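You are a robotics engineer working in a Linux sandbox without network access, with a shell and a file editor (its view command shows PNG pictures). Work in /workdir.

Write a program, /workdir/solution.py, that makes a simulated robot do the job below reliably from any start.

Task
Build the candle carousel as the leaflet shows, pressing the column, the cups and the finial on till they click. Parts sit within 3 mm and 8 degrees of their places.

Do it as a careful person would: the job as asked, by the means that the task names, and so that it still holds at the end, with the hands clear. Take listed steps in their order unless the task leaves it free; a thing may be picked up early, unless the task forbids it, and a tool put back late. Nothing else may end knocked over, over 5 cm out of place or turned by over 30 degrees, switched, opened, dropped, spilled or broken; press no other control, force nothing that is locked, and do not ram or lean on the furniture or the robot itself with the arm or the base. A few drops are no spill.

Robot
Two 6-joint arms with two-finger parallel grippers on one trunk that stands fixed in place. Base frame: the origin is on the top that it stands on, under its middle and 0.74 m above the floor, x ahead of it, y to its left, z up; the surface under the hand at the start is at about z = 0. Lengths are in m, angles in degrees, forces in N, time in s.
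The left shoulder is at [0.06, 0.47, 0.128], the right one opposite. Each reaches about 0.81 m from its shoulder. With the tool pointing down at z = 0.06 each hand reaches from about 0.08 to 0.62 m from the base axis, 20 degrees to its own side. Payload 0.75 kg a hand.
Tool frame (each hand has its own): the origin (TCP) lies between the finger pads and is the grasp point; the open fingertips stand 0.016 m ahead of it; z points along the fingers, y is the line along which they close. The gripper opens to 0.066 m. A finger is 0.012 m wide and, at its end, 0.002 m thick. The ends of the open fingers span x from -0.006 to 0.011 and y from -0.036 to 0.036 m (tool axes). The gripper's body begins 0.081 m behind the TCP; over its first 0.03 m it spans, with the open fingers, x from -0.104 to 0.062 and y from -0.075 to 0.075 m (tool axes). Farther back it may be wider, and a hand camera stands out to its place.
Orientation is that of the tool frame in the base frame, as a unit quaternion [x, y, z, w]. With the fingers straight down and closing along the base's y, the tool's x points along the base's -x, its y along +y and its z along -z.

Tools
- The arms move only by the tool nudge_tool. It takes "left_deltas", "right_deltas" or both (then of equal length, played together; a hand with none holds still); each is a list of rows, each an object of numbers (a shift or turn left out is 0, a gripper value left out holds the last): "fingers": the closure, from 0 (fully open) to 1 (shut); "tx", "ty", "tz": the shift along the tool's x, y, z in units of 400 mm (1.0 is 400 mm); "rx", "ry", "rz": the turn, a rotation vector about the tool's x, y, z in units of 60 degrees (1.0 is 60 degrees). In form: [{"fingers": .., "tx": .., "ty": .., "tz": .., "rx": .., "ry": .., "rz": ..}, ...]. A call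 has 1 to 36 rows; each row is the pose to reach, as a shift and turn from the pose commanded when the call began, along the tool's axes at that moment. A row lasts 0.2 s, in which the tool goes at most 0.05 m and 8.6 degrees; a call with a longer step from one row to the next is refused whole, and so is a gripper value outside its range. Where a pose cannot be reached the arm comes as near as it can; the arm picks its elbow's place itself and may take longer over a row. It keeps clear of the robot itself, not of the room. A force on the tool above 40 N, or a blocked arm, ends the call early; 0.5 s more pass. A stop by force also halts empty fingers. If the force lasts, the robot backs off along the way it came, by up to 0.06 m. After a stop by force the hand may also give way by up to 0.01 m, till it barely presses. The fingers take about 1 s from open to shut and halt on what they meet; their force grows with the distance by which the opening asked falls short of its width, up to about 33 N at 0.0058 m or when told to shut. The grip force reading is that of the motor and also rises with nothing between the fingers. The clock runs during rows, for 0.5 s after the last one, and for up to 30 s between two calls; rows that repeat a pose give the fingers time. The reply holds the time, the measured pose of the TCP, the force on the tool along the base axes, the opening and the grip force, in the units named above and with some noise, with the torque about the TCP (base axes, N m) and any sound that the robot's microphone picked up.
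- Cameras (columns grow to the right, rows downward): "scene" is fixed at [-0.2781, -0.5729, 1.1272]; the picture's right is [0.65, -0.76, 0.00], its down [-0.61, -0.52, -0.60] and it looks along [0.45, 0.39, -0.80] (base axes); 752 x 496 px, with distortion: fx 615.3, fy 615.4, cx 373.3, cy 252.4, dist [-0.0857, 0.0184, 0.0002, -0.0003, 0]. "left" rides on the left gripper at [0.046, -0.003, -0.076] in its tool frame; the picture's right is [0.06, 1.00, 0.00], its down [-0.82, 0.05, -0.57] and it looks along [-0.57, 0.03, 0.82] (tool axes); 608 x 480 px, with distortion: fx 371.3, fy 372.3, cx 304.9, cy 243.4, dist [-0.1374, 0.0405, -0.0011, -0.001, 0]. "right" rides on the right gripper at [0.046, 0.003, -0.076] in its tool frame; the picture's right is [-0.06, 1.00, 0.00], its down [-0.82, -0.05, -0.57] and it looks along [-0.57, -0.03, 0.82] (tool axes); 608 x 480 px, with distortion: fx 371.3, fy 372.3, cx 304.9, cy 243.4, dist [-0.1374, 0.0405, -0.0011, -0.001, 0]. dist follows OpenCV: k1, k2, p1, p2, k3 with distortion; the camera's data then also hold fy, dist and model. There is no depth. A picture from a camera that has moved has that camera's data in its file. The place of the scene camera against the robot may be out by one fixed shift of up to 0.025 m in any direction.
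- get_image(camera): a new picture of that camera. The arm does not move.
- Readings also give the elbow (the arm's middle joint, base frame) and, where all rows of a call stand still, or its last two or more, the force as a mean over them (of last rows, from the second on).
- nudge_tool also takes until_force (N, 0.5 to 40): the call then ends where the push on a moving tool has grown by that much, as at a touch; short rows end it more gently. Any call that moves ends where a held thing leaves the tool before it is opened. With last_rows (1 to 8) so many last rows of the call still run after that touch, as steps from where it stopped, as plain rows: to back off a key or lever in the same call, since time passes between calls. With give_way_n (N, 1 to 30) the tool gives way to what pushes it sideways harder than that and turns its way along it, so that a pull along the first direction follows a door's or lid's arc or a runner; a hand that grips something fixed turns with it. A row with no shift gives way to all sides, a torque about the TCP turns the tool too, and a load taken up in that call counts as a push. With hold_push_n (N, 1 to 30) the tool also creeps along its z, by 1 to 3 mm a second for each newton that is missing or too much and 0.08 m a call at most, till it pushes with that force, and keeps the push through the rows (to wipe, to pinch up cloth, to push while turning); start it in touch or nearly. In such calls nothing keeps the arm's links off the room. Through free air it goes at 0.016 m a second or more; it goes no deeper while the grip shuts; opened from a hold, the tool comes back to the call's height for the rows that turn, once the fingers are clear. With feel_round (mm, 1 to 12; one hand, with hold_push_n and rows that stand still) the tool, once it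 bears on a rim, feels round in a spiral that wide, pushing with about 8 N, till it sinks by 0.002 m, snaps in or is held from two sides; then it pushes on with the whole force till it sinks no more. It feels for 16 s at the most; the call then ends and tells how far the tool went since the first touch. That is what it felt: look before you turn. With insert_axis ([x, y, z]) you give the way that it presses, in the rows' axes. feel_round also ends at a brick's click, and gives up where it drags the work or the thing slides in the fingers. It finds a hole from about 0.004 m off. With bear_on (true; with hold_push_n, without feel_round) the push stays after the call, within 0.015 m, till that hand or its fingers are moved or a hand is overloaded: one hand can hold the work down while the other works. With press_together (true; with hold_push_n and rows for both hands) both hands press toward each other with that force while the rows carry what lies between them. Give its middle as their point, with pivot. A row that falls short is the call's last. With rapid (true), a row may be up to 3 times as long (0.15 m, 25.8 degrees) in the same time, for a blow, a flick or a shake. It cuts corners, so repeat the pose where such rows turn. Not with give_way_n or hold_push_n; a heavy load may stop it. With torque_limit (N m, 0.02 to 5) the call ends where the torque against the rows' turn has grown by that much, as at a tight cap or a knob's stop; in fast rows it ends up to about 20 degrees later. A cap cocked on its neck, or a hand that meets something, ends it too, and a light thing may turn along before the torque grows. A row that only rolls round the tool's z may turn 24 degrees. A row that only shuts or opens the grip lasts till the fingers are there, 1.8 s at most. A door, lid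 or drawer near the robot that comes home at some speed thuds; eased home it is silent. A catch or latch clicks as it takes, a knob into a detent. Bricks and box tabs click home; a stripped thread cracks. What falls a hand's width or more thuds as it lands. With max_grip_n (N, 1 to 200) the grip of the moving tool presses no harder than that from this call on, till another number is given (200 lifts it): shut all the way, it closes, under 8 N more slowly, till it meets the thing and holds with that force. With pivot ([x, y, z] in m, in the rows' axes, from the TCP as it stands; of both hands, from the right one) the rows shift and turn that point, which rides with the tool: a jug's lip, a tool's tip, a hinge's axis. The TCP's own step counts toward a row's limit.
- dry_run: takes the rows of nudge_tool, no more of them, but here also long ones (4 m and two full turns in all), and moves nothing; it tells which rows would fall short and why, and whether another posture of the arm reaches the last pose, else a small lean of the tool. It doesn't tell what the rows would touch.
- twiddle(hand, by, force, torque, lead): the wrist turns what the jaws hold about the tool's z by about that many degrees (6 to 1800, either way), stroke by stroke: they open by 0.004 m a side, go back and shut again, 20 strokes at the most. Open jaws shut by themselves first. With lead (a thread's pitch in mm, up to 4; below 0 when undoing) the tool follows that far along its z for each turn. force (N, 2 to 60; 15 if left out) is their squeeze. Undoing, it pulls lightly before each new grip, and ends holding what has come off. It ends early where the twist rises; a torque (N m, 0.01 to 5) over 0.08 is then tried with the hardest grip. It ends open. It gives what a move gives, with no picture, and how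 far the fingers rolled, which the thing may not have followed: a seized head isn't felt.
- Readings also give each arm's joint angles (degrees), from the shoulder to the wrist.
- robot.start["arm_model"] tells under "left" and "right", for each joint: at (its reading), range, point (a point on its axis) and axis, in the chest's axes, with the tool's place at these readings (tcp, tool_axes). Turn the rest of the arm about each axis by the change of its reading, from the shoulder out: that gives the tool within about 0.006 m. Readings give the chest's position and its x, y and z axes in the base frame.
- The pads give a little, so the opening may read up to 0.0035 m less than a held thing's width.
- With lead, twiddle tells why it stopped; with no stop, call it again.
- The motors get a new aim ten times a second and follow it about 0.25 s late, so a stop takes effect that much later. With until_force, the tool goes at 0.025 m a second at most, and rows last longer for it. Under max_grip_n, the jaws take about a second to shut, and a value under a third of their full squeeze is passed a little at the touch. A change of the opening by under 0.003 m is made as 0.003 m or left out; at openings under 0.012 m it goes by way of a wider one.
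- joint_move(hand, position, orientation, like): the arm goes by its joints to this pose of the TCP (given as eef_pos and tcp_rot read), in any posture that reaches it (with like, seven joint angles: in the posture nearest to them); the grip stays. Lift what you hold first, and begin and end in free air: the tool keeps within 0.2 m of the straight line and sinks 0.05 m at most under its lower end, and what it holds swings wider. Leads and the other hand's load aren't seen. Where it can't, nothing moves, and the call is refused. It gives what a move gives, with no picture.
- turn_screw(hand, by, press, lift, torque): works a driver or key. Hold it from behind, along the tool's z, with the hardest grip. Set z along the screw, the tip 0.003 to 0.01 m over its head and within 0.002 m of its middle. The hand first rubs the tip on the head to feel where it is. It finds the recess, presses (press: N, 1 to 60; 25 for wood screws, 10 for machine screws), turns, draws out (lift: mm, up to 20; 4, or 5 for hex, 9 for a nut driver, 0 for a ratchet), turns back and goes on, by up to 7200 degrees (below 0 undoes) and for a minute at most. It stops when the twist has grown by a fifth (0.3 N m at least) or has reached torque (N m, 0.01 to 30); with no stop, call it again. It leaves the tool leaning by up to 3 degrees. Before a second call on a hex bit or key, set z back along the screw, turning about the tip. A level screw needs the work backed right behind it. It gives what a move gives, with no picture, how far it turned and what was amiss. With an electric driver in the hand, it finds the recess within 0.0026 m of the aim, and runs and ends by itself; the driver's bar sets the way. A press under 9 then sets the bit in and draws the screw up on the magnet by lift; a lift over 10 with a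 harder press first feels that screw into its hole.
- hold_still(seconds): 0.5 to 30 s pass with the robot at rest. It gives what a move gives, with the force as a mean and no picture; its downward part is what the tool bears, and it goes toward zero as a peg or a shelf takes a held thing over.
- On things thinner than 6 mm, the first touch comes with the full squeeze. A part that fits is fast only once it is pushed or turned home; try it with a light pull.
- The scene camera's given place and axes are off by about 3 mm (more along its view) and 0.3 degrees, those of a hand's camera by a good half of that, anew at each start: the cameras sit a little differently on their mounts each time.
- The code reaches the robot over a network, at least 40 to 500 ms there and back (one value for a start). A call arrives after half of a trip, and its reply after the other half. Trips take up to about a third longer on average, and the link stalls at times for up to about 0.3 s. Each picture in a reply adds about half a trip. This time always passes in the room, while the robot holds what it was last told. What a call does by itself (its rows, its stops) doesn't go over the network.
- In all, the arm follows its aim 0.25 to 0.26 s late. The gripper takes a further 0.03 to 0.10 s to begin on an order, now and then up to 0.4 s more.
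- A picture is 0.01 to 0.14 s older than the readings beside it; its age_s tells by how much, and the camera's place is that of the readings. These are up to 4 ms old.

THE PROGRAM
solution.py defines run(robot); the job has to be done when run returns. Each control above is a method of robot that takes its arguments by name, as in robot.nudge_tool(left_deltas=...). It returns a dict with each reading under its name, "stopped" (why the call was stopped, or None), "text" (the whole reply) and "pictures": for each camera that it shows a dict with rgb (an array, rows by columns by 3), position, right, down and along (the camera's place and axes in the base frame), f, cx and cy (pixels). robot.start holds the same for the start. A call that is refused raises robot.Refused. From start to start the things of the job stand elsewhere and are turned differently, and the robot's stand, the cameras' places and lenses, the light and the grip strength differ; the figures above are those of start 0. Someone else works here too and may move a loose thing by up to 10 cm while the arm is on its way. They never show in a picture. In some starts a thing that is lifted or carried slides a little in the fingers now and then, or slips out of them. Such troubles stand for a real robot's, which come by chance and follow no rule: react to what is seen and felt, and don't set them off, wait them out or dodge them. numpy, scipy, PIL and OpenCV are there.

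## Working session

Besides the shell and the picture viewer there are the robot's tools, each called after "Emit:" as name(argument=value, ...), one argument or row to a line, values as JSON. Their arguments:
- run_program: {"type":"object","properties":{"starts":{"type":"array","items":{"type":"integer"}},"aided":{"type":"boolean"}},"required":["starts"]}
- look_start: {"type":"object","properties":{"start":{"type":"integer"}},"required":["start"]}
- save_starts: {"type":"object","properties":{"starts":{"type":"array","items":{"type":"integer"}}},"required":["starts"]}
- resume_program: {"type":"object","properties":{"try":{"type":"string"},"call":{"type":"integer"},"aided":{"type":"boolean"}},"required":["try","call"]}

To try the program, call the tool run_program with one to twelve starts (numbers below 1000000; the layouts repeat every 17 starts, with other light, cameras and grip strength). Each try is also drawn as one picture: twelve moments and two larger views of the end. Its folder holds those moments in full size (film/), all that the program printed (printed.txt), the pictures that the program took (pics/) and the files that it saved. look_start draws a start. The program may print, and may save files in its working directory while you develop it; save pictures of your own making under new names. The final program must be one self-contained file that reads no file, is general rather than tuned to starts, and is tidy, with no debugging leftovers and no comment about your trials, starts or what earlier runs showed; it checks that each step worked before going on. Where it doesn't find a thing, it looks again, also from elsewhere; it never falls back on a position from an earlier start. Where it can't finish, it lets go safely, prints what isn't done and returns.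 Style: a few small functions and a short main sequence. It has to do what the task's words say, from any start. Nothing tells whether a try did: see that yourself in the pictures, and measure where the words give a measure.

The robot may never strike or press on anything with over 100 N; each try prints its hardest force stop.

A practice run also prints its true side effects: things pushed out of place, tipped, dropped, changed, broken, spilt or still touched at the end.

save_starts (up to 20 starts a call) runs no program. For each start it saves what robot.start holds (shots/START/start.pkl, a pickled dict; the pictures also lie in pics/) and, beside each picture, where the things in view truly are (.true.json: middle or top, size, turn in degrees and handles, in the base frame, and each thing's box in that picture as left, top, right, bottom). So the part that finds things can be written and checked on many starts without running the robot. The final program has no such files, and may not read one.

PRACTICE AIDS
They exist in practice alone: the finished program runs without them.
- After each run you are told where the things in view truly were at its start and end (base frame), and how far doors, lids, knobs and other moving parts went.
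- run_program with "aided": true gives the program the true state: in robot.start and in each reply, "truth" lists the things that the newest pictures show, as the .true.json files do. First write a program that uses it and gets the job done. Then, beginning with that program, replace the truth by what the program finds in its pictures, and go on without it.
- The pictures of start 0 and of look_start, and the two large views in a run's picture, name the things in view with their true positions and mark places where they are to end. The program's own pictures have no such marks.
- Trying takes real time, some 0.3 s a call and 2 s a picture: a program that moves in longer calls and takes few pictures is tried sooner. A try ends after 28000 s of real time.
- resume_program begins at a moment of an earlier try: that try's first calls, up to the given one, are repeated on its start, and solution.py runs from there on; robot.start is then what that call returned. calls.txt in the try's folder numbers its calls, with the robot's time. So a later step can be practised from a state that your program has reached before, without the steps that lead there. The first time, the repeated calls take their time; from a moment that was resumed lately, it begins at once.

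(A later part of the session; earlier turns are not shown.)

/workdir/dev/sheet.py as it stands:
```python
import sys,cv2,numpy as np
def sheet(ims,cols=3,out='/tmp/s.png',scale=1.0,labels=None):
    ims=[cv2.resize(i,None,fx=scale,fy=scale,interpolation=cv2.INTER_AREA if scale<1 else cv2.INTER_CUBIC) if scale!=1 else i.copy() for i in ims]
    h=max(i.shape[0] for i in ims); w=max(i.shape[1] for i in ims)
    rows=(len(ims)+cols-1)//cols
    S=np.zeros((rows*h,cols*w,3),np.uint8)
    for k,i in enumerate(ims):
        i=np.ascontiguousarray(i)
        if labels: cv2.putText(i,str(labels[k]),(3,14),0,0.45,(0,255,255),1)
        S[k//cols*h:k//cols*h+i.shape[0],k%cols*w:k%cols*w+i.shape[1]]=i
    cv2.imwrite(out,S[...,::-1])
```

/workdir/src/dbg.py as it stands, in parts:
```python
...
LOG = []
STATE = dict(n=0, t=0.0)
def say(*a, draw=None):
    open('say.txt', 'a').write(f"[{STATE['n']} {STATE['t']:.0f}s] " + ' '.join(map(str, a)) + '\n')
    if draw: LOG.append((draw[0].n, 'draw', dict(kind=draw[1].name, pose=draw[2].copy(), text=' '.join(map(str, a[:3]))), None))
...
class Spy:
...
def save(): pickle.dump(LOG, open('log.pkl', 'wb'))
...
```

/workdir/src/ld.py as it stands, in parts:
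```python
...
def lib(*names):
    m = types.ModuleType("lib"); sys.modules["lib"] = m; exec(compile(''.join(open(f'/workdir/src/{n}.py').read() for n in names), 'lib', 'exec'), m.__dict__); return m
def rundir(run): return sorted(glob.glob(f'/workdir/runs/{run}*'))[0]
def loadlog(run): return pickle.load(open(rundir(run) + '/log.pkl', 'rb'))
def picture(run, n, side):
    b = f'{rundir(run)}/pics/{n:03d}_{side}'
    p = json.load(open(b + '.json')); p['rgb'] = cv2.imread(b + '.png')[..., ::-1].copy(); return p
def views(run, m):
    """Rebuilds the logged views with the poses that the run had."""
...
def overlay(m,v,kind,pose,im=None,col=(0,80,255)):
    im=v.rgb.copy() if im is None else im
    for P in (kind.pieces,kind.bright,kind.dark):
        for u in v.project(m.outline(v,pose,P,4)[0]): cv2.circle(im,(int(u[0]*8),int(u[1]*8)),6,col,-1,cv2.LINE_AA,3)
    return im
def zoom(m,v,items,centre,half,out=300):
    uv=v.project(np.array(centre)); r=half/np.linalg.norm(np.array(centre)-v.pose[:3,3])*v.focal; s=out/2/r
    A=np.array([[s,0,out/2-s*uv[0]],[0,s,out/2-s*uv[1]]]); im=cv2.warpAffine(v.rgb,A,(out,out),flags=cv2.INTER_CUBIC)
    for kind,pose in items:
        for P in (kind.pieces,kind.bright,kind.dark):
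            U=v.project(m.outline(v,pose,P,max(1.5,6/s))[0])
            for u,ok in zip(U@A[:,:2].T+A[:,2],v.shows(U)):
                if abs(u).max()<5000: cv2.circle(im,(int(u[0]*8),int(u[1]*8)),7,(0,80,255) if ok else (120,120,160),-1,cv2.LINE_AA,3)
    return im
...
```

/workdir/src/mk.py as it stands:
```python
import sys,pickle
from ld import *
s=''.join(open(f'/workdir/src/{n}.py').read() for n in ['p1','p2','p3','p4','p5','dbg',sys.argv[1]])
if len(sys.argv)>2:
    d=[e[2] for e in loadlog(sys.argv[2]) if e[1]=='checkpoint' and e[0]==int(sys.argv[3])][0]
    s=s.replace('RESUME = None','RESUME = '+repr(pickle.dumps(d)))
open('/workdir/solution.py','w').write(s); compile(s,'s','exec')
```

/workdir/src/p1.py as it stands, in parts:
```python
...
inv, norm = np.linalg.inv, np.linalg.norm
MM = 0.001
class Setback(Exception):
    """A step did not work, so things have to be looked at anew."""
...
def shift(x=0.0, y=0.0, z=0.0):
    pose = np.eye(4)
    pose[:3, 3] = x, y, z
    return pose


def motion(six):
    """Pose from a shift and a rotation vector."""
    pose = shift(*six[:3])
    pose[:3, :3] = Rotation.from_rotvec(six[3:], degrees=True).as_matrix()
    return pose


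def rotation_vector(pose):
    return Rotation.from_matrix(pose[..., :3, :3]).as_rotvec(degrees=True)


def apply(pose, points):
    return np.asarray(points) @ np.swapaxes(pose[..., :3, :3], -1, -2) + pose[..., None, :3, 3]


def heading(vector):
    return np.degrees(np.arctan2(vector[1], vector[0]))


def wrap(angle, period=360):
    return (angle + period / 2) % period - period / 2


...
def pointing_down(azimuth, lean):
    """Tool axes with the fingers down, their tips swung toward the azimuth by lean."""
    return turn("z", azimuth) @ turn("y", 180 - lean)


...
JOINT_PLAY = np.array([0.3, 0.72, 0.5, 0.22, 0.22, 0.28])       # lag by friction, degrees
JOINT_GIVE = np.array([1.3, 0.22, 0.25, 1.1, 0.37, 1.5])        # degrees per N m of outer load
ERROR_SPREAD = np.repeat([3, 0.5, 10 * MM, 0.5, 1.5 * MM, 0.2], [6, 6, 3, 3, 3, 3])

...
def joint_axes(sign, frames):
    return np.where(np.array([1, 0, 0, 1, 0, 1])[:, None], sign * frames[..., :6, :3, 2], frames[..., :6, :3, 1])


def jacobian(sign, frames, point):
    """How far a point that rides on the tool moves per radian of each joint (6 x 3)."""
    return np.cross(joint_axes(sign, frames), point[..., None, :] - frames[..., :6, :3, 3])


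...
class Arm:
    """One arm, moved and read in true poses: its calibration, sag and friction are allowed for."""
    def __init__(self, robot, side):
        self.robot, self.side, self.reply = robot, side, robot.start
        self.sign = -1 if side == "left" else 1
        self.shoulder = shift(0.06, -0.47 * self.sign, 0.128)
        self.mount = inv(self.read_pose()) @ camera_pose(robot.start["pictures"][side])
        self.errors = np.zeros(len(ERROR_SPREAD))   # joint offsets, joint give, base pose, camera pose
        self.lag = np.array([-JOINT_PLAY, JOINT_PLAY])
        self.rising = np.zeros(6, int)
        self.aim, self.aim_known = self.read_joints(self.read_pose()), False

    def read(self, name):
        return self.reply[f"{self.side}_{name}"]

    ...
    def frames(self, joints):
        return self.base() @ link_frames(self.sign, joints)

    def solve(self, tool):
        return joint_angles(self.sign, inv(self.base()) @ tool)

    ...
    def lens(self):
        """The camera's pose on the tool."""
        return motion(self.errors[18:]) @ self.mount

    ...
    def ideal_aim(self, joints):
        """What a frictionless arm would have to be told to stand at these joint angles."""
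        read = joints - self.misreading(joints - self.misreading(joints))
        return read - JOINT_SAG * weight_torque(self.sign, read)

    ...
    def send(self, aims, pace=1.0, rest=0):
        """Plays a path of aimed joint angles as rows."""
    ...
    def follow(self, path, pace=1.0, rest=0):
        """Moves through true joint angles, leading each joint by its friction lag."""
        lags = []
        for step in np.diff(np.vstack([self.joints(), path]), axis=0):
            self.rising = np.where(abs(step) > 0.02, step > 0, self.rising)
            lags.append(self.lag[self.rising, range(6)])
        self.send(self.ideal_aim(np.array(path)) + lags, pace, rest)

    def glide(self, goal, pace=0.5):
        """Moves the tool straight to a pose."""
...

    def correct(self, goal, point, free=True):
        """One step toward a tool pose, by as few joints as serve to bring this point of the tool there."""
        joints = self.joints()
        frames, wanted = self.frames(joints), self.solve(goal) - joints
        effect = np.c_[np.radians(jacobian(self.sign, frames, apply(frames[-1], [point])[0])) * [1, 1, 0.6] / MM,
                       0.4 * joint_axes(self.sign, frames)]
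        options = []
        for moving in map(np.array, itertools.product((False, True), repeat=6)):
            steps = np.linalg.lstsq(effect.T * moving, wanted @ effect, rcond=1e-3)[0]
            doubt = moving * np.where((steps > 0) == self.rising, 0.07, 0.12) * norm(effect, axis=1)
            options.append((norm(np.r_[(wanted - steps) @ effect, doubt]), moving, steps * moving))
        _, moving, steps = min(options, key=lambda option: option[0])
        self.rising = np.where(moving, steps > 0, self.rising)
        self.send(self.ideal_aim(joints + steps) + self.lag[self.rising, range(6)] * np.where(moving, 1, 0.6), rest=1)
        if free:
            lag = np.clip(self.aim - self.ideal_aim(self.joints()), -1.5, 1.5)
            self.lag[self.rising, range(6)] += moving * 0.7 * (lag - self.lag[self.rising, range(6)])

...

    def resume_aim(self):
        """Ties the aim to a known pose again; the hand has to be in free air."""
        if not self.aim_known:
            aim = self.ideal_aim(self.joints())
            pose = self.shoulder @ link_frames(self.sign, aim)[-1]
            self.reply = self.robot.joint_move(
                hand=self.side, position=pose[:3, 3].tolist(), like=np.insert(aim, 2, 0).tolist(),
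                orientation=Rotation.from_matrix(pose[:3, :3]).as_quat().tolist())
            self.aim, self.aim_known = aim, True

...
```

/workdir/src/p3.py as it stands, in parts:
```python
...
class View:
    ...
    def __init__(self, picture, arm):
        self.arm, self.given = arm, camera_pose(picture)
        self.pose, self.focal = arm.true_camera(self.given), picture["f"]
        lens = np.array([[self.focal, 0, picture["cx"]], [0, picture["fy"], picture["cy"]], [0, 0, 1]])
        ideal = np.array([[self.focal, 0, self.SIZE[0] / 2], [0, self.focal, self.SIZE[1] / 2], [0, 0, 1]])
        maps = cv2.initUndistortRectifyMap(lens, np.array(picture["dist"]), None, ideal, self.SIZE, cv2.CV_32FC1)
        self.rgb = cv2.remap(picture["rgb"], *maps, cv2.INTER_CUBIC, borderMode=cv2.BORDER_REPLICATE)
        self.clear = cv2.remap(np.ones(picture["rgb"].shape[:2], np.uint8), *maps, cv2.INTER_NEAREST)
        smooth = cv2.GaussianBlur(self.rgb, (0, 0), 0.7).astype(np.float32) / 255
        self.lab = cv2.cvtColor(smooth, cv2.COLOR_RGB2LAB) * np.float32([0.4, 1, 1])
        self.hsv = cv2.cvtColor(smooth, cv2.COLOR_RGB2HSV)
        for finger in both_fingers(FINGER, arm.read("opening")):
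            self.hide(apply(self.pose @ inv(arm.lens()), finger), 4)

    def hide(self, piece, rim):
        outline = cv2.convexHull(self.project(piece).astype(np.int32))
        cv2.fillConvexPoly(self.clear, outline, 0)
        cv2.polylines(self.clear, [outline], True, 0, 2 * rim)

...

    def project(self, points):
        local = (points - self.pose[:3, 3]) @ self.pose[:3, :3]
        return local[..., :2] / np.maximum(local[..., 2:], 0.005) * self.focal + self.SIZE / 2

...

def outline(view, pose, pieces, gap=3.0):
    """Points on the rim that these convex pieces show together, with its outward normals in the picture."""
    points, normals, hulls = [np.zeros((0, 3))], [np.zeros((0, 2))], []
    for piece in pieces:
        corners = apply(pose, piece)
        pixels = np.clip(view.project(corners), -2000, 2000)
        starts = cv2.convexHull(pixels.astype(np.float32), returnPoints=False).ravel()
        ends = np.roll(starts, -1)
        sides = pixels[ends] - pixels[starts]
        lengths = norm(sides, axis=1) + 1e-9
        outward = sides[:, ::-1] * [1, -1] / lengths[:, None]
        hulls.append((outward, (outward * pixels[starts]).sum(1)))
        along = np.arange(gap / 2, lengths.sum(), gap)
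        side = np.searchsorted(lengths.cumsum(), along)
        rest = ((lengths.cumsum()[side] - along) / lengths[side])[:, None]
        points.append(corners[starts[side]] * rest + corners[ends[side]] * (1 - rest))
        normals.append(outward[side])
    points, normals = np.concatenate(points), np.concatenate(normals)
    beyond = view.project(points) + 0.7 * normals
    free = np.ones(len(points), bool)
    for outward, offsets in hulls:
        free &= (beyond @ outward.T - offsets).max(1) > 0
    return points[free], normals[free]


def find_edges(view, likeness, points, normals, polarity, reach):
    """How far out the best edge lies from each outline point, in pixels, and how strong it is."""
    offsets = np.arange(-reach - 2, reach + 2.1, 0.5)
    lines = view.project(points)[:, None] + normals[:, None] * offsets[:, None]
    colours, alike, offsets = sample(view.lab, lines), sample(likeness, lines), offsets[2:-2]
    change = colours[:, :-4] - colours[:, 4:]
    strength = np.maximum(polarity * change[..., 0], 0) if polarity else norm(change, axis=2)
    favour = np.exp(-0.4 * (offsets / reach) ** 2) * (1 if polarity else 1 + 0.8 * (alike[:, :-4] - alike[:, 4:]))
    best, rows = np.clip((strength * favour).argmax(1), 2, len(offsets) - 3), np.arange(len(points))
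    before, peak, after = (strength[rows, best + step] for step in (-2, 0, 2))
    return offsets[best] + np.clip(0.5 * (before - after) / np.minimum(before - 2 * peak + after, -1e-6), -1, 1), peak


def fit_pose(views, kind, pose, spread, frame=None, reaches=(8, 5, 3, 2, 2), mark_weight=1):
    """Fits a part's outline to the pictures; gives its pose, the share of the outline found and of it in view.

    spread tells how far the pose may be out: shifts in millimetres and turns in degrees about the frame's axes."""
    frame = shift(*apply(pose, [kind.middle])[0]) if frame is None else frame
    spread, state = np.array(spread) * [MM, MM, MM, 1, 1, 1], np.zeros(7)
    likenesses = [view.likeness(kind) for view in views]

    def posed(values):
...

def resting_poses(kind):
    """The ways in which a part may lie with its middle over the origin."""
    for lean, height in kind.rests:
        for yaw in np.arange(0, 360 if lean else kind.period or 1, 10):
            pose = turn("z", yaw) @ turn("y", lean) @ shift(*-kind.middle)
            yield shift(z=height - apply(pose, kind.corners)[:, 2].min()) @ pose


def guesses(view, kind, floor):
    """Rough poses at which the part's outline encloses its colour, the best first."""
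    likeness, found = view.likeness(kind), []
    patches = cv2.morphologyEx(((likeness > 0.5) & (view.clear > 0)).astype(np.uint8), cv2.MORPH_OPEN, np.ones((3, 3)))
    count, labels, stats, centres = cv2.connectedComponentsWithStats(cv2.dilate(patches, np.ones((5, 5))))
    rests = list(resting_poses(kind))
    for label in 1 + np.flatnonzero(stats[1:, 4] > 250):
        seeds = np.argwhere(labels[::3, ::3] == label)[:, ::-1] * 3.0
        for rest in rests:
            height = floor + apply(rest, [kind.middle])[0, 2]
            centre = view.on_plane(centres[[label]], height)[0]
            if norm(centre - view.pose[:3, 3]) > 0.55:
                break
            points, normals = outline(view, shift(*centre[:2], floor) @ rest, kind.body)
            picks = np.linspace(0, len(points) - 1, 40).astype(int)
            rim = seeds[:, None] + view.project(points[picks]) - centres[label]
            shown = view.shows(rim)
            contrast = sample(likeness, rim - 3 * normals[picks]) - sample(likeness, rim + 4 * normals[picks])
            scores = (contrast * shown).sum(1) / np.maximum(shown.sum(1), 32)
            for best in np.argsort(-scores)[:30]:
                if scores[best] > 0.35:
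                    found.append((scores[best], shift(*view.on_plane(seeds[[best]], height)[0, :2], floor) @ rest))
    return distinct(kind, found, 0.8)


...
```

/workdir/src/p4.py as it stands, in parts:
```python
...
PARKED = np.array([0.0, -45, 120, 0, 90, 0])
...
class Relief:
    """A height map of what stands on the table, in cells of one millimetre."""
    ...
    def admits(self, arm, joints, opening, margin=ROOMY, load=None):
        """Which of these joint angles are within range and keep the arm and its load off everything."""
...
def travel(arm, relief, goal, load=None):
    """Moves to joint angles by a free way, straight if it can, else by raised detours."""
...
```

Emit:
run_program(
  starts=[2],
  aided=true,
)

```text
start 2: the program ran to its end; ended at 189 s after 174 calls; force stops 0; side effects: none; picture: runs/011_start2/film.png
truly, at the start (base frame, m): star base middle [0.337, -0.042, 0.03], turned -90.0 degrees; carousel candle middle [0.303, 0.321, 0.059], turned -90.0 degrees; carousel candle middle [0.303, 0.277, 0.059], turned -90.0 degrees; carousel candle middle [0.303, 0.233, 0.059], turned -90.0 degrees; carousel candle middle [0.303, 0.189, 0.059], turned -90.0 degrees; carousel candle middle [0.303, 0.145, 0.059], turned -90.0 degrees; fan hub middle [0.468, -0.177, 0.033], turned -90.0 degrees; fan vane middle [0.443, 0.32, 0.041], turned 0.0 degrees; fan vane middle [0.443, 0.258, 0.041], turned 0.0 degrees; fan vane middle [0.443, 0.196, 0.041], turned 0.0 degrees; fan vane middle [0.443, -0.28, 0.041], turned 0.0 degrees; fan vane middle [0.443, -0.342, 0.041], turned 0.0 degrees; fan vane middle [0.443, -0.404, 0.041], turned 0.0 degrees; centre column middle [0.481, 0.14, 0.027], turned 65.0 degrees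; candle cup middle [0.267, -0.249, 0.027], turned 56.0 degrees; candle cup middle [0.346, -0.205, 0.027], turned -139.0 degrees
truly, at the end (base frame, m): star base middle [0.337, -0.042, 0.03], turned -90.0 degrees; carousel candle middle [0.303, 0.321, 0.059], turned -90.0 degrees; carousel candle middle [0.303, 0.277, 0.059], turned -90.0 degrees; carousel candle middle [0.303, 0.233, 0.059], turned -90.0 degrees; carousel candle middle [0.303, 0.189, 0.059], turned -90.0 degrees; carousel candle middle [0.303, 0.145, 0.059], turned -90.0 degrees; fan hub middle [0.468, -0.177, 0.033], turned -90.0 degrees; fan vane middle [0.443, 0.32, 0.041], turned 0.0 degrees; fan vane middle [0.443, 0.258, 0.041], turned 0.0 degrees; fan vane middle [0.443, 0.196, 0.041], turned 0.0 degrees; fan vane middle [0.443, -0.28, 0.041], turned 0.0 degrees; fan vane middle [0.443, -0.342, 0.041], turned 0.0 degrees; fan vane middle [0.443, -0.404, 0.041], turned 0.0 degrees; centre column middle [0.481, 0.14, 0.027], turned 65.0 degrees; candle cup middle [0.267, -0.249, 0.027], turned 56.0 degrees; candle cup middle [0.346, -0.205, 0.027], turned -139.0 degrees
```

```bash
cd /workdir/src; cat > plot.py <<'EOF'
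import cv2,numpy as np,os
def plot(panels,w=1200,h=170,out='/tmp/a.png'):
    ims=[];cols=[(0,0,0),(0,0,230),(0,160,0),(220,80,0),(160,0,160),(0,160,200)]
    for title,series in panels:
        im=np.full((h,w,3),255,np.uint8); lo=min(np.nanmin(s) for s in series); hi=max(np.nanmax(s) for s in series); hi+=1e-9
        for s,c in zip(series,cols):
            P=np.c_[np.arange(len(s))*(w-50)/max(len(s)-1,1)+45,(hi-np.array(s))/(hi-lo)*(h-20)+10].astype(np.int32)
            cv2.polylines(im,[P],False,c,1,cv2.LINE_AA)
        cv2.putText(im,f'{hi:.2f}',(0,14),0,.38,(0,0,0));cv2.putText(im,f'{lo:.2f}',(0,h-6),0,.38,(0,0,0));cv2.putText(im,title,(0,h//2),0,.4,(0,0,200)); im[-1]=0; ims.append(im)
    if os.path.exists(out): os.remove(out)
    cv2.imwrite(out,np.vstack(ims))
EOF
cat > t10.py <<'EOF'
from ld import *; from plot import plot
L=loadlog('011_start2'); S=[e for e in L if e[1]=='sent']; R={e[0]:e[3] for e in L if e[1]=='nudge_tool'}
A=np.array([e[2]['aim'] for e in S]);Q=np.array([e[2]['q'] for e in S]);J=np.array([np.delete(R[e[0]]['right_joint angles'],2) for e in S])
plot([(f'j{j+1}',[A[:,j]-A[0,j],Q[:,j]-Q[0,j],J[:,j]-Q[0,j]]) for j in range(6)],h=150)
EOF
python t10.py
```

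```text
(no output)
```

View /tmp/a.png

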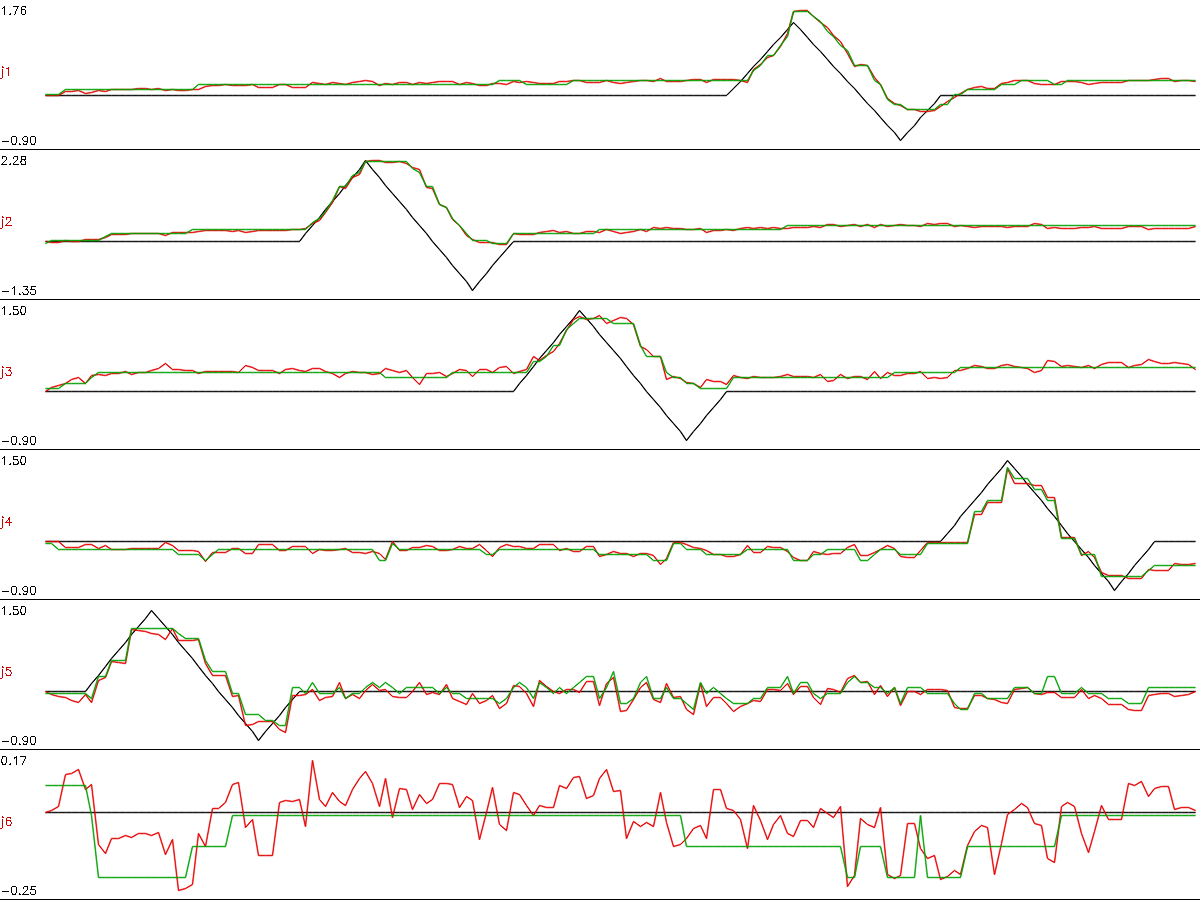

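```bash
cd /workdir/src; cp p3.py p3_old.py; cp p5.py p5_old.py; python - <<'EOF'
s=open('p3.py').read()
a=s.index('def outline('); b=s.index('def find_edges(')
s=s[:a]+'''def outline(view, pieces, gap=3.0):
    """Points on the rim that these convex pieces show together, with its outward normals in the picture."""
    points, normals, hulls = [np.zeros((0, 3))], [np.zeros((0, 2))], []
    for corners in pieces:
        pixels = np.clip(view.project(corners), -2000, 2000)
        starts = cv2.convexHull(pixels.astype(np.float32), returnPoints=False).ravel()
        ends = np.roll(starts, -1)
        sides = pixels[ends] - pixels[starts]
        lengths = norm(sides, axis=1) + 1e-9
        outward = sides[:, ::-1] * [1, -1] / lengths[:, None]
        hulls.append((outward, (outward * pixels[starts]).sum(1)))
        along = np.arange(gap / 2, lengths.sum(), gap)
        side = np.searchsorted(lengths.cumsum(), along)
        rest = ((lengths.cumsum()[side] - along) / lengths[side])[:, None]
        points.append(corners[starts[side]] * rest + corners[ends[side]] * (1 - rest))
        normals.append(outward[side])
    points, normals = np.concatenate(points), np.concatenate(normals)
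    beyond = view.project(points) + 0.7 * normals
    free = np.ones(len(points), bool)
    for outward, offsets in hulls:
        free &= (beyond @ outward.T - offsets).max(1) > 0
    return points[free], normals[free]


'''+s[b:]
a=s.index('def fit_pose('); b=s.index('def resting_poses(')
s=s[:a]+'''def edge_clues(view, members, screens, reach):
    """Visible outline points of (kind, pose) pairs with their normals, gaps to the nearest edge and polarity."""
    cover = view.cover(screens + [piece for kind, pose in members for piece in placed(pose, kind.pieces)])
    clues, total = [np.zeros((0, 8))], 1
    for kind, pose in members:
        for pieces, polarity in [(kind.pieces, 0), (kind.bright, 1), (kind.dark, -1)]:
            points, normals = outline(view, placed(pose, pieces))
            pixels = view.project(points)
            shown = view.shows(pixels) & (view.at(cover, pixels + 2.5 * normals) < points[:, 2] + 1.5 * MM)
            points, normals, total = points[shown], normals[shown], total + len(points)
            if len(points):
                gaps, strengths = find_edges(view, view.likeness(kind), points, normals, polarity, reach)
                clues.append(np.c_[points, normals, gaps, strengths, np.full(len(gaps), polarity)])
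    return np.concatenate(clues), total


def fit_outlines(views, members, frame, spread, reaches, screens=(), mark_weight=1):
    """Finds the motion that lays the outlines of (kind, pose) pairs on the edges in the pictures.

    spread tells how far they may be out: shifts in millimetres and turns in degrees about the frame's axes.
    Gives the motion, the share of the visible outline that was found, and the share that is visible."""
    spread, state = np.array(spread) * [MM, MM, MM, 1, 1, 1], np.zeros(7)

    def change(values):
        return frame @ motion(values[:6] * spread) @ inv(frame)

    for reach in reaches:
        nudges = np.array([change(state + 0.01 * unit) for unit in np.eye(7)[:6]]) @ inv(change(state))
        moved, rows, total = [(kind, change(state) @ pose) for kind, pose in members], [], 0
        for view in views:
            clues, count = edge_clues(view, moved, list(screens), reach)
            points, normals, gaps, strengths, marks = np.split(clues, [3, 5, 6, 7], axis=1)
            slopes = ((view.project(apply(nudges, points)) - view.project(points)) * normals).sum(2).T / 0.01
            rows.append(np.c_[slopes, 0.3 * (marks == 0), gaps, (strengths > 2.5) * np.where(marks, mark_weight, 1)])
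            total += count
        slopes, gaps, weights = np.split(np.concatenate(rows), [7, 8], axis=1)
        gaps, weights, step = gaps[:, 0] - slopes[:, 6] * state[6], weights[:, 0], np.zeros(7)
        for width in np.linspace(reach, 0.4 * reach, 5):
            trust = weights / (1 + ((gaps - slopes @ step) / width) ** 2) ** 2 / (0.7 * reach) ** 2
            step = np.linalg.solve(slopes.T * trust @ slopes + np.eye(7), slopes.T * trust @ gaps - state)
        state += step
    found = (abs(gaps - slopes @ step) < 1) & (weights > 0)
    return change(state), found.sum() / max(len(found), 20), len(found) / total


def fit_pose(views, kind, pose, spread, reaches=(8, 5, 3, 2, 2), screens=()):
    """Fits one part about its middle; gives its pose and the shares of its outline found and visible."""
    middle = shift(*apply(pose, [kind.middle])[0])
    change, share, shown = fit_outlines(views, [(kind, pose)], middle, spread, reaches, screens)
    return change @ pose, share, shown


'''+s[b:]
s=s.replace("outline(view, shift(*centre[:2], floor) @ rest, kind.body)","outline(view, placed(shift(*centre[:2], floor) @ rest, kind.body))")
a=s.index('    def hide('); b=s.index('    def project(')
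s=s[:a]+'''    def silhouette(self, piece):
        return cv2.convexHull(np.clip(self.project(piece), -2000, 2000).round().astype(np.int32))

    def hide(self, piece):
        cv2.fillConvexPoly(self.clear, self.silhouette(piece), 0)
        cv2.polylines(self.clear, [self.silhouette(piece)], True, 0, 8)

    def cover(self, pieces):
        """For each pixel, the top of the highest piece that it shows."""
        tops = np.full(self.clear.shape, -1, np.float32)
        for piece in sorted(pieces, key=lambda piece: piece[:, 2].max()):
            cv2.fillConvexPoly(tops, self.silhouette(piece), float(piece[:, 2].max()))
        return tops

    def at(self, image, pixels):
        x, y = np.moveaxis(np.clip(pixels, 0, self.SIZE - 1).round().astype(int), -1, 0)
        return image[y, x]

    def shows(self, pixels):
        return (self.at(self.clear, pixels) > 0) & np.all((pixels > 3) & (pixels < self.SIZE - 4), -1)

    def likeness(self, kind):
        """How much each pixel has the colour of that kind of part, from 0 to 1."""
        if kind not in self.likenesses:
            hue_low, hue_high, pale, vivid, dim = kind.colour
            hue, saturation, value = wrap(self.hsv[..., 0]), self.hsv[..., 1], self.hsv[..., 2]
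            inside = [(hue - hue_low) / 6, (hue_high - hue) / 6, (saturation - pale) / 0.15,
                      (vivid - saturation) / 0.15 + (vivid == 1), (value - dim) / 0.15]
            self.likenesses[kind] = np.clip(np.min(inside, axis=0) + 0.5, 0, 1).astype(np.float32)
        return self.likenesses[kind]

'''+s[b:]
s=s.replace("self.hide(apply(self.pose @ inv(arm.lens()), finger), 4)","self.hide(apply(self.pose @ inv(arm.lens()), finger))")
s=s.replace("self.hsv = cv2.cvtColor(smooth, cv2.COLOR_RGB2HSV)","self.hsv, self.likenesses = cv2.cvtColor(smooth, cv2.COLOR_RGB2HSV), {}")
open('p3.py','w').write(s)
s=open('p1.py').read()
s=s.replace('''def heading(vector):''','''def placed(pose, pieces):
    return [apply(pose, piece) for piece in pieces]


def heading(vector):''')
open('p1.py','w').write(s)
s=open('ld.py').read()
s=s.replace("m.outline(v,pose,P,4)","m.outline(v,m.placed(pose,P),4)").replace("m.outline(v,pose,P,max(1.5,6/s))","m.outline(v,m.placed(pose,P),max(1.5,6/s))")
open('ld.py','w').write(s)
EOF
cat > t11.py <<'EOF'
# does the hover picture tell the final seated offset?
from ld import *
import re
np.set_printoptions(precision=1, suppress=True, linewidth=220, formatter={'float':lambda x:f'{x:4.1f}'})
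m=lib('p1','p2','p3'); K={k.name:k for k in vars(m).values() if isinstance(k,m.Kind)}
for run in ['010_start%d'%s for s in range(4)]:
    L=loadlog(run); V=views(run,m); D=[e for e in L if e[1]=='draw']; built=[]
    S={e[0]:e[2] for e in L if e[1]=='sent'}; snaps=[int(x) for x in re.findall(r"\[(\d+) \d+s\] NOTE.*snap",open(rundir(run)+'/say.txt').read())]
    for i,e in enumerate(D):
        if e[2]['text'].startswith('host star') and i+2<len(D):
            star=e[2]['pose']; h=D[i+1]; k=K[h[2]['kind']]; v=V.n(h[0]); v0=V.n(e[0])
            for p in m.placed(h[2]['pose'],k.pieces): v.hide(p)
            for p in m.placed(D[i-1][2]['pose'],k.pieces): v0.hide(p)
            held=np.linalg.inv(v.pose@np.linalg.inv(v.arm.lens()))@h[2]['pose']
            seats=[star@m.shift(*t[:2],.022) for t in m.PIN_TOPS]; seat=min(seats,key=lambda s:np.linalg.norm(s[:2,3]-h[2]['pose'][:2,3]))
            mem=[(m.STAR,star)]+[(kk,star@o) for kk,o in built]
            sn=[n for n in snaps if h[0]<n<D[i+2][0]]
            n=sn[0] if sn else max(n for n in S if n<D[i+2][0]-6)
            tool=v.arm.frames(S[n]['q'])[-1]; end=((tool@held)[:3,3]-seat[:3,3])*1000
            out=f"{run[-6:]} {k.name:6s} {v.arm.side[0]} {'snap' if sn else 'MISS'} end {end}"
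            for vv,sp in ((v0,(2,2,1,.3,.3,1)),(v,(1,1,.7,.3,.3,.5))):
                c,sh,shown=m.fit_outlines([vv],mem,seat,sp,(8,5,3,2,2),mark_weight=3)
                out+=f" | {((c@seat)[:3,3]-seat[:3,3])*1000} {sh:.2f} {shown:.2f}"
            pl=D[i+2][2]['pose']; out+=f" | placed {(pl[:3,3]-seat[:3,3])*1000}"
            print(out); built.append((k,np.linalg.inv(star)@seat))
EOF
OMP_NUM_THREADS=1 python t11.py
```

```text
start0 column l snap end [-1.1 -1.2  1.3] | [-0.0 -0.0  0.0] 0.91 0.37 | [-0.0 -0.1  0.0] 0.91 0.05 | placed [ 0.4  0.3  1.5]
start0 cup    l snap end [-0.5 -0.7  0.9] | [ 0.3  0.0 -0.8] 0.87 0.32 | [ 0.2  0.1  0.4] 0.78 0.05 | placed [ 0.1  0.7  1.3]
start0 cup    r snap end [ 0.3 -0.0  1.1] | [-0.0  0.0 -0.0] 0.83 0.05 | [ 0.0  0.0  0.3] 0.77 0.04 | placed [-0.1 -0.5  1.7]
start0 cup    r snap end [ 0.3 -0.8 -0.5] | [ 0.2 -0.1  0.6] 0.80 0.14 | [-0.1 -0.2 -0.1] 0.89 0.12 | placed [-0.1 -0.1  0.8]
start0 cup    r snap end [ 0.9 -0.9  0.9] | [-0.0  0.0 -0.2] 0.92 0.02 | [ 0.5  0.2  0.3] 0.95 0.01 | placed [-0.1  0.3  1.3]
start0 cup    r snap end [ 0.8 -0.9  1.4] | [-0.2 -0.7  2.4] 0.76 0.25 | [-0.1 -0.3  0.7] 0.76 0.28 | placed [-0.4  0.1  1.1]
start1 column l snap end [ 0.9 -0.1  1.6] | [-0.0  0.0  0.0] 0.94 0.40 | [ 0.4 -0.0  0.0] 1.00 0.06 | placed [ 0.2 -0.3  0.5]
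start2 column l snap end [-0.3 -0.4  2.2] | [-0.0  0.0  0.1] 0.90 0.37 | [-0.4  0.4 -0.0] 0.85 0.03 | placed [-0.8  0.2  1.3]
start2 cup    l snap end [ 1.0  0.8  2.7] | [ 0.0  0.0 -0.1] 0.87 0.25 | [ 0.2 -0.4  0.1] 1.00 0.07 | placed [-0.3 -0.1  1.7]
start2 cup    r snap end [-0.8 -0.7  0.1] | [-0.0  0.0 -0.3] 0.90 0.05 | [-0.9  0.5  0.4] 0.85 0.03 | placed [ 0.1  1.0  2.0]
start2 cup    r MISS end [-1.4 -4.3  5.4] | [ 0.1  0.1 -0.0] 0.83 0.20 | [ 0.2  0.0 -0.1] 0.93 0.12 | placed [-0.1 -2.9  6.3]
start2 cup    r snap end [ 0.3 -0.1 -1.3] | [-0.0  0.1  0.9] 0.78 0.17 | [ 0.1 -0.2  0.3] 0.72 0.34 | placed [ 0.2 -0.3  1.2]
start2 cup    r snap end [-0.8 -0.2 -0.8] | [-0.1  0.1  0.1] 0.71 0.06 | [-0.5 -0.4  0.4] 0.85 0.02 | placed [-0.3  0.1  0.7]
start3 column l snap end [ 2.6  1.0 -22.6] | [-0.1 -0.5  0.0] 0.35 0.01 | [ 0.1 -0.1 -0.0] 0.30 0.01 | placed [ 0.4  0.2  1.8]
start3 cup    r snap end [-1.3  2.5 -0.9] | [ 0.2  0.1  0.2] 0.85 0.08 | [ 0.3  0.0  0.4] 0.99 0.05 | placed [ 0.0 -0.3  2.2]
```

```bash
cd /workdir/src; sed -n 3,30p ../runs/010_start3/say.txt | cut -c1-170; python dr.py 010_start3 $(grep "host star" ../runs/010_start3/say.txt | head -1 | sed 's/\[\([0-9]*\) .*/\1f/') $(grep "hold column" ../runs/010_start3/say.txt | tail -1 | sed 's/\[\([0-9]*\) .*/\1f/') 010_start0 123f 126f 215f 218f; sed -n 1,12p ../runs/010_start1/say.txt | cut -c1-170
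```

```text
[109 249s] MOVE column left from [288.5  92.8  32.8] t94.1@-28 y152.2 to [274.6 -92.7  34. ] t0.0@0 y0.1 True lean -85
[116 268s] refit column 0.96 0.82 [1.7 0.6 2.3] [290.1  93.3  35. ] t94.2@-28 y163.4
[119 271s] refit column 0.88 0.82 [-0.5  0.1  0.1] [289.6  93.5  35.2] t94.1@-28 y-175.4
[128 281s] grasp err [0.4 0.5 0.5]
[129 283s] closed 0.0158 26.8 [ 0.5 -0.   0.3]
[131 285s] hold column 0.80 0.52 open 0.0158 [ 0.7 -0.7 -0.7] [-0.  -0.4 -0.2]
[131 285s] spy [  0. -30.   0.] 0.20833333333333334 0.14833333333333334
[136 298s] hold column 0.72 0.52 open 0.0158 [ 0.3  0.1 -0. ] [0.  0.1 0. ]
[136 298s] host star base 0.80 0.01 [-0.1  0.3  0.1] [274.5 -92.4  12.1] t0.0@50 y0.3
[139 302s] hold column 0.75 0.52 open 0.0158 [-0.4  0.1  0.2] [-0.  -0.  -0.1]
[144 308s] hover [ 0.1  0.2 17. ] 5 [48.5 50.2 57.4 87.4 87.2 72.3]
[145 309s]   down 12.5 [ 0.5  0.4 12.6] [-1.0, 0.9, 0.9]
[146 310s]   down 9.5 [ 0.3 -0.3  7. ] [-3.0, 3.3, 0.5]
[147 311s]   down 6.5 [0.1 0.8 6.7] [2.5, -1.5, 0.4]
[148 312s]   down 3.5 [0.5 0.8 3.7] [-4.4, 4.8, 2.2]
[149 313s]   down 0.5 [0.6 0.8 3.6] [0.0, 0.8, 3.1]
[150 314s]   down -2.5 [1.  1.3 3.4] [-4.4, 6.8, 6.3]
[151 315s]   push 3 [2.1 0.6 3.4] [5.2, -3.9, 9.4] [-0.08, 0.09, -0.06] [-0.4  0.9  0.3]
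[152 316s]   push 6 [2.1 0.3 3.3] [3.8, -3.4, 12.4] [-0.1, 0.09, -0.05] [-0.4  0.9  0.3]
[153 317s]   push 10 [2.  0.4 3. ] [0.8, -0.6, 16.2] [-0.18, 0.12, 0.08] [-0.5  0.7  0.3]
[154 319s]   push 15 [ 0.6 -1.7 -3.6] [4.1, -3.5, 17.8] [-0.3, 0.13, 0.03] [0.4 0.4 0.2]
[155 320s]   push 20 [ -1.5  -3.1 -18.3] [3.8, -4.4, 17.8] [-0.36, 0.06, 0.07] [ 1.1 -0.1 -0. ]
[156 321s] NOTE nudge_tool  ['heard: snap']
[156 321s]   push 25 [ -2.6   0.9 -22.6] [6.3, -9.3, 28.1] [-0.06, 0.13, 0.02] [ 0.6 -0.5  0.7]
[157 322s]   push 30 [ -2.3   0.8 -22.8] [2.0, -5.0, 36.0] [-0.18, 0.23, 0.17] [ 0.6 -0.4  0.7]
[158 325s]   eased [ -2.5   0.2 -22.1] [-4.5, 4.5, 0.3]
[162 330s] placed column 0.94 0.61 [0.4 0.2 1.8] [ 0.1 -0.5 -0.8]
[162 330s] checkpoint
[102 223s] [328.6   5.1  12. ] t0.0@0 y-1.1 {'column': 0, 'cup': 0, 'candle': 0, 'hub': 0, 'vane': 0, 'finial': 0}
[102 223s] checkpoint
[102 223s] MOVE column left from [521.4 172.8  34.7] t94.0@-171 y9.5 to [328.6   5.1  34. ] t0.0@0 y-1.1 True lean -60
[108 239s] refit column 0.96 0.71 [-0.8  0.2  0.7] [520.5 173.   35.4] t94.3@-170 y11.7
[111 242s] refit column 0.80 0.68 [ 0.7 -0.1 -0.1] [521.2 172.9  35.3] t94.5@-170 y-9.8
[115 247s] grasp err [ 0.3 -0.4  0.2]
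[116 248s] closed 0.0156 32.3 [ 0.1 -0.5  0.1]
[118 250s] hold column 0.89 0.36 open 0.0156 [ 0.1 -1.8  0.1] [0.3 0.2 0.4]
[118 250s] spy [-60.  90. -90.] 0.7916666666666666 0.5102417210772608
[121 256s] hold column 0.87 0.36 open 0.0156 [-0.1  0.4  0.1] [-0.1 -0.1 -0.2]
[121 256s] host star base 0.93 0.40 [ 0.3 -0.4  0.3] [328.9   4.6  12.3] t0.0@-137 y-1.2
[124 260s] hold column 0.85 0.36 open 0.0156 [-0.1  0.2 -0. ] [-0.1 -0.1 -0.1]
```

View /tmp/a.png

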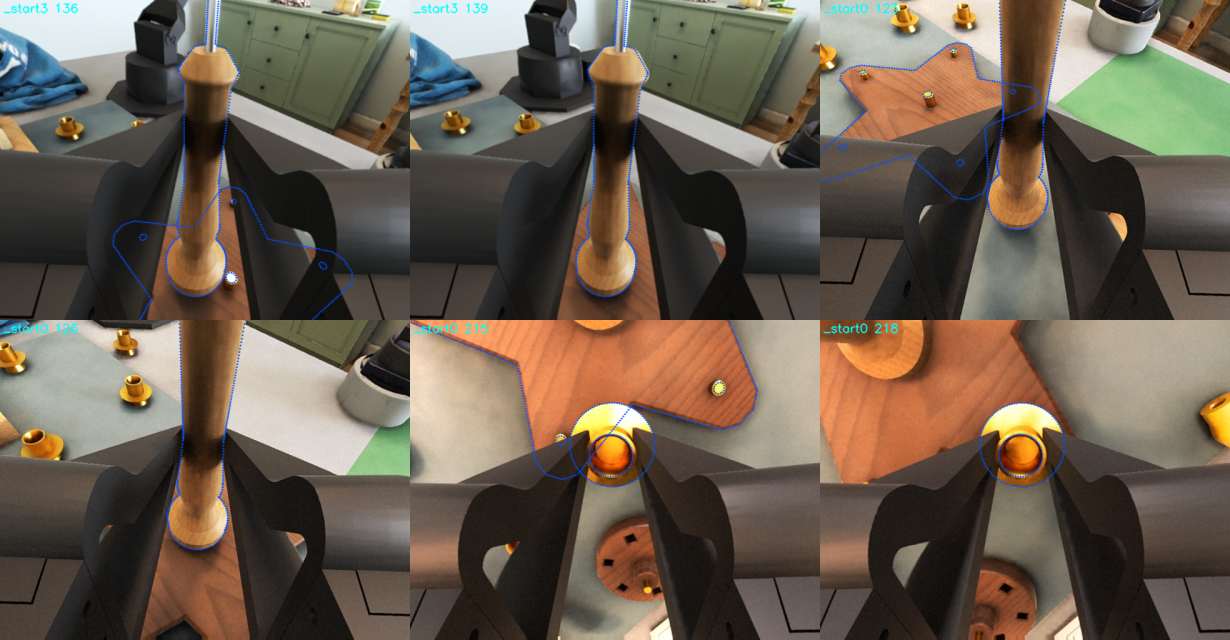

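```bash
cd /workdir/src; python - <<'EOF'
s=open('p1.py').read()
a=s.index('    def correct('); b=s.index('    def resume_aim(')
s=s[:a]+'''    def correct(self, goal, point):
        """One step toward a tool pose; the stiffly running joints move only as far as this point needs them."""
        joints = self.joints()
        frames, wanted = self.frames(joints), self.solve(goal) - joints
        effect = np.c_[np.radians(jacobian(self.sign, frames, apply(frames[-1], [point])[0])) * [1, 1, 0.4] / MM,
                       0.4 * joint_axes(self.sign, frames)]
        options = []
        for moving in (np.array(big + (True,) * 3) for big in itertools.product((False, True), repeat=3)):
            steps = np.linalg.lstsq(effect.T * moving, wanted @ effect, rcond=1e-3)[0] * moving
            doubt = moving * np.where((steps > 0) == self.rising, 0.08, 0.16) * norm(effect, axis=1)
            options.append((norm(np.r_[(wanted - steps) @ effect, doubt[:3]]), moving, steps))
        _, moving, steps = min(options, key=lambda option: option[0])
        self.rising = np.where(moving, steps > 0, self.rising)
        lead = JOINT_PLAY * np.r_[np.where(self.rising, 1, -1)[:3] * np.where(moving, 0.8, 0.3)[:3],
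                                  np.clip(steps / 0.5, -0.7, 0.7)[3:]]
        self.send(self.ideal_aim(joints + steps) + lead + self.trim, rest=1)
        self.trim = np.clip(self.trim + moving * TRIM_GAIN * (joints + steps - self.joints()), -0.6, 0.6)

    def settle(self, goal, point=(0, 0, 0), within=0.6 * MM):
        """Corrects till this point of the tool stands where the goal puts it."""
        if np.isnan(self.solve(goal)).any():
            raise Setback(f"the {self.side} arm does not reach that far")
        for attempt in range(8):
            miss = (apply(goal, [point]) - apply(self.tool(), [point]))[0]
            askew = norm(rotation_vector(inv(self.tool()) @ goal))
            if norm(miss * [1, 1, 0.3]) < within * (1 + attempt / 8) and askew < 1.6:
                return
            self.correct(goal, point)

    def plunger(self, point):
        """Gives a function that sinks the tool straight down from here and bears on this point of it."""
        joints, tool = self.joints(), self.tool()
        frames = self.frames(joints)
        levers = jacobian(self.sign, frames, apply(tool, [point])[0])
        slope = np.degrees(np.linalg.solve(np.c_[levers, joint_axes(self.sign, frames)].T, [0, 0, -1, 0, 0, 0]))
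        lead = np.clip(slope / 100, -0.8, 0.8) * JOINT_PLAY * [1, 1, 1, 0.7, 0.7, 0.7]
        start, self.rising = self.ideal_aim(joints) + lead + self.trim, slope > 0
        return lambda depth, force=0: self.send(start + slope * depth - JOINT_GIVE * levers[:, 2] * force, 0.3, 1)

'''+s[b:]
s=s.replace('''        self.lag = np.array([-JOINT_PLAY, JOINT_PLAY])
        self.rising = np.zeros(6, int)''','''        self.trim, self.rising = np.zeros(6), np.zeros(6, bool)''')
s=s.replace("lags.append(self.lag[self.rising, range(6)])","lags.append(np.where(self.rising, JOINT_PLAY, -JOINT_PLAY) + self.trim)")
s=s.replace("ERROR_SPREAD =","TRIM_GAIN = np.repeat([0.5, 0.25], 3)                           # share of a miss that is taken for a lasting one\nERROR_SPREAD =")
open('p1.py','w').write(s)
EOF
cat > x4.py <<'EOF'
def run(robot):
    robot = Spy(robot); dice = np.random.default_rng(int(robot.start['left_eef_pos'][0]*1e4)); arms=[Arm(robot,'left'),Arm(robot,'right')]; high=Relief([],0.11,0.5)
    try:
        for arm in arms: travel(arm, high, PARKED)
        for arm in arms:
            n=0
            while n<7:
                lean=dice.choice([0,0,-15,15,-30,30,-45,-65]); T=shift(dice.uniform(.25,.4),dice.uniform(-.1,.1),.17)@pointing_down(dice.uniform(0,360),lean)
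                q=arm.solve(T); q1=arm.solve(shift(z=.04)@T)
                if not (high.admits(arm,np.array([q,q1]),.066).all() and q[4]>25 and q[2]>40): continue
                n+=1; travel(arm,high,q1); tip=apply(inv(T),[T[:3,3]-[0,0,.03]])[0]
                for rep in range(3):
                    G=shift(*dice.normal(0,.001,2))@T
                    def gap(): return (apply(arm.tool(),[tip])-apply(G,[tip]))[0]/MM
                    if rep==0: arm.glide(shift(z=.003)@G,.25)
                    else: arm.glide(shift(z=.005)@G,.25); 
                    g0=gap(); k=STATE['n']; arm.settle(G,tip); k=STATE['n']-k; g1=gap(); p=arm.plunger(tip); out=[]
                    for d in (.003,.006): p(d); out.append(gap())
                    LOG.append((0,'bench',dict(lean=lean,k=k,g=np.array([g0,g1]+out),R=T[:3,:3],rep=rep,trim=arm.trim.copy()),None))
            travel(arm,high,PARKED)
    except Exception:
        say(traceback.format_exc()[-900:])
    finally:
        save()
EOF
python mk.py x4; cat > t12.py <<'EOF'
from ld import *
B=[e[2] for r in sys.argv[1:] for e in loadlog(r) if e[1]=='bench']
G=np.array([b['g'] for b in B]); k=np.array([b['k'] for b in B]); lean=np.array([b['lean'] for b in B])
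print(len(B),'iters',np.bincount(k))
for i,n in enumerate(['glide','settled','3mm','6mm']):
    r=np.linalg.norm(G[:,i,:2],axis=1); print(n,'lat pct50/80/95',np.percentile(r,[50,80,95]),'z',G[:,i,2].mean().round(2),G[:,i,2].std().round(2),'dz',(G[:,i,2]-G[:,1,2]).mean().round(2),(G[:,i,2]-G[:,1,2]).std().round(2))
for l in (0,15,30,45,65): print(l,np.linalg.norm(G[abs(lean)==l,2,:2],axis=1).mean().round(2),end='; ')
print(np.array([b['trim'] for b in B]).mean(0),np.array([b['trim'] for b in B]).std(0))
EOF
```

```text
(no output)
```

Emit:
run_program(
  starts=[2,3],
  aided=true,
)

```text
start 2: the program ran to its end; ended at 348 s after 243 calls; force stops 0; side effects: none; picture: runs/012_start2/film.png
truly, at the start (base frame, m): star base middle [0.337, -0.042, 0.03], turned -90.0 degrees; carousel candle middle [0.303, 0.321, 0.059], turned -90.0 degrees; carousel candle middle [0.303, 0.277, 0.059], turned -90.0 degrees; carousel candle middle [0.303, 0.233, 0.059], turned -90.0 degrees; carousel candle middle [0.303, 0.189, 0.059], turned -90.0 degrees; carousel candle middle [0.303, 0.145, 0.059], turned -90.0 degrees; fan hub middle [0.468, -0.177, 0.033], turned -90.0 degrees; fan vane middle [0.443, 0.32, 0.041], turned 0.0 degrees; fan vane middle [0.443, 0.258, 0.041], turned 0.0 degrees; fan vane middle [0.443, 0.196, 0.041], turned 0.0 degrees; fan vane middle [0.443, -0.28, 0.041], turned 0.0 degrees; fan vane middle [0.443, -0.342, 0.041], turned 0.0 degrees; fan vane middle [0.443, -0.404, 0.041], turned 0.0 degrees; centre column middle [0.481, 0.14, 0.027], turned 65.0 degrees; candle cup middle [0.267, -0.249, 0.027], turned 56.0 degrees; candle cup middle [0.346, -0.205, 0.027], turned -139.0 degrees
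truly, at the end (base frame, m): star base middle [0.337, -0.042, 0.03], turned -90.0 degrees; carousel candle middle [0.303, 0.321, 0.059], turned -90.0 degrees; carousel candle middle [0.303, 0.277, 0.059], turned -90.0 degrees; carousel candle middle [0.303, 0.233, 0.059], turned -90.0 degrees; carousel candle middle [0.303, 0.189, 0.059], turned -90.0 degrees; carousel candle middle [0.303, 0.145, 0.059], turned -90.0 degrees; fan hub middle [0.468, -0.177, 0.033], turned -90.0 degrees; fan vane middle [0.443, 0.32, 0.041], turned 0.0 degrees; fan vane middle [0.443, 0.258, 0.041], turned 0.0 degrees; fan vane middle [0.443, 0.196, 0.041], turned 0.0 degrees; fan vane middle [0.443, -0.28, 0.041], turned 0.0 degrees; fan vane middle [0.443, -0.342, 0.041], turned 0.0 degrees; fan vane middle [0.443, -0.404, 0.041], turned 0.0 degrees; centre column middle [0.481, 0.14, 0.027], turned 65.0 degrees; candle cup middle [0.267, -0.249, 0.027], turned 56.0 degrees; candle cup middle [0.346, -0.205, 0.027], turned -139.0 degrees

start 3: the program ran to its end; ended at 428 s after 297 calls; force stops 0; side effects: none; picture: runs/012_start3/film.png
truly, at the start (base frame, m): star base middle [0.287, -0.092, 0.03], turned -90.0 degrees; carousel candle middle [0.253, 0.271, 0.059], turned -90.0 degrees; carousel candle middle [0.253, 0.227, 0.059], turned -90.0 degrees; carousel candle middle [0.253, 0.183, 0.059], turned -90.0 degrees; carousel candle middle [0.253, 0.139, 0.059], turned -90.0 degrees; carousel candle middle [0.253, 0.095, 0.059], turned -90.0 degrees; fan hub middle [0.418, -0.227, 0.033], turned -90.0 degrees; fan vane middle [0.393, 0.27, 0.041], turned 0.0 degrees; fan vane middle [0.393, 0.208, 0.041], turned 0.0 degrees; fan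 vane middle [0.393, 0.146, 0.041], turned 0.0 degrees; fan vane middle [0.393, -0.33, 0.041], turned 0.0 degrees; fan vane middle [0.393, -0.392, 0.041], turned 0.0 degrees; fan vane middle [0.393, -0.454, 0.041], turned 0.0 degrees; centre column middle [0.372, 0.051, 0.027], turned -28.0 degrees; candle cup middle [0.192, -0.277, 0.027], turned -25.0 degrees; candle cup middle [0.28, -0.279, 0.027], turned 92.0 degrees
truly, at the end (base frame, m): star base middle [0.287, -0.092, 0.03], turned -90.0 degrees; carousel candle middle [0.253, 0.271, 0.059], turned -90.0 degrees; carousel candle middle [0.253, 0.227, 0.059], turned -90.0 degrees; carousel candle middle [0.253, 0.183, 0.059], turned -90.0 degrees; carousel candle middle [0.253, 0.139, 0.059], turned -90.0 degrees; carousel candle middle [0.253, 0.095, 0.059], turned -90.0 degrees; fan hub middle [0.418, -0.227, 0.033], turned -90.0 degrees; fan vane middle [0.393, 0.27, 0.041], turned 0.0 degrees; fan vane middle [0.393, 0.208, 0.041], turned 0.0 degrees; fan vane middle [0.393, 0.146, 0.041], turned 0.0 degrees; fan vane middle [0.393, -0.33, 0.041], turned 0.0 degrees; fan vane middle [0.393, -0.392, 0.041], turned 0.0 degrees; fan vane middle [0.393, -0.454, 0.041], turned 0.0 degrees; centre column middle [0.372, 0.051, 0.027], turned -28.0 degrees; candle cup middle [0.28, -0.279, 0.027], turned 92.0 degrees; candle cup middle [0.199, -0.336, 0.027], turned 92.0 degrees
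```

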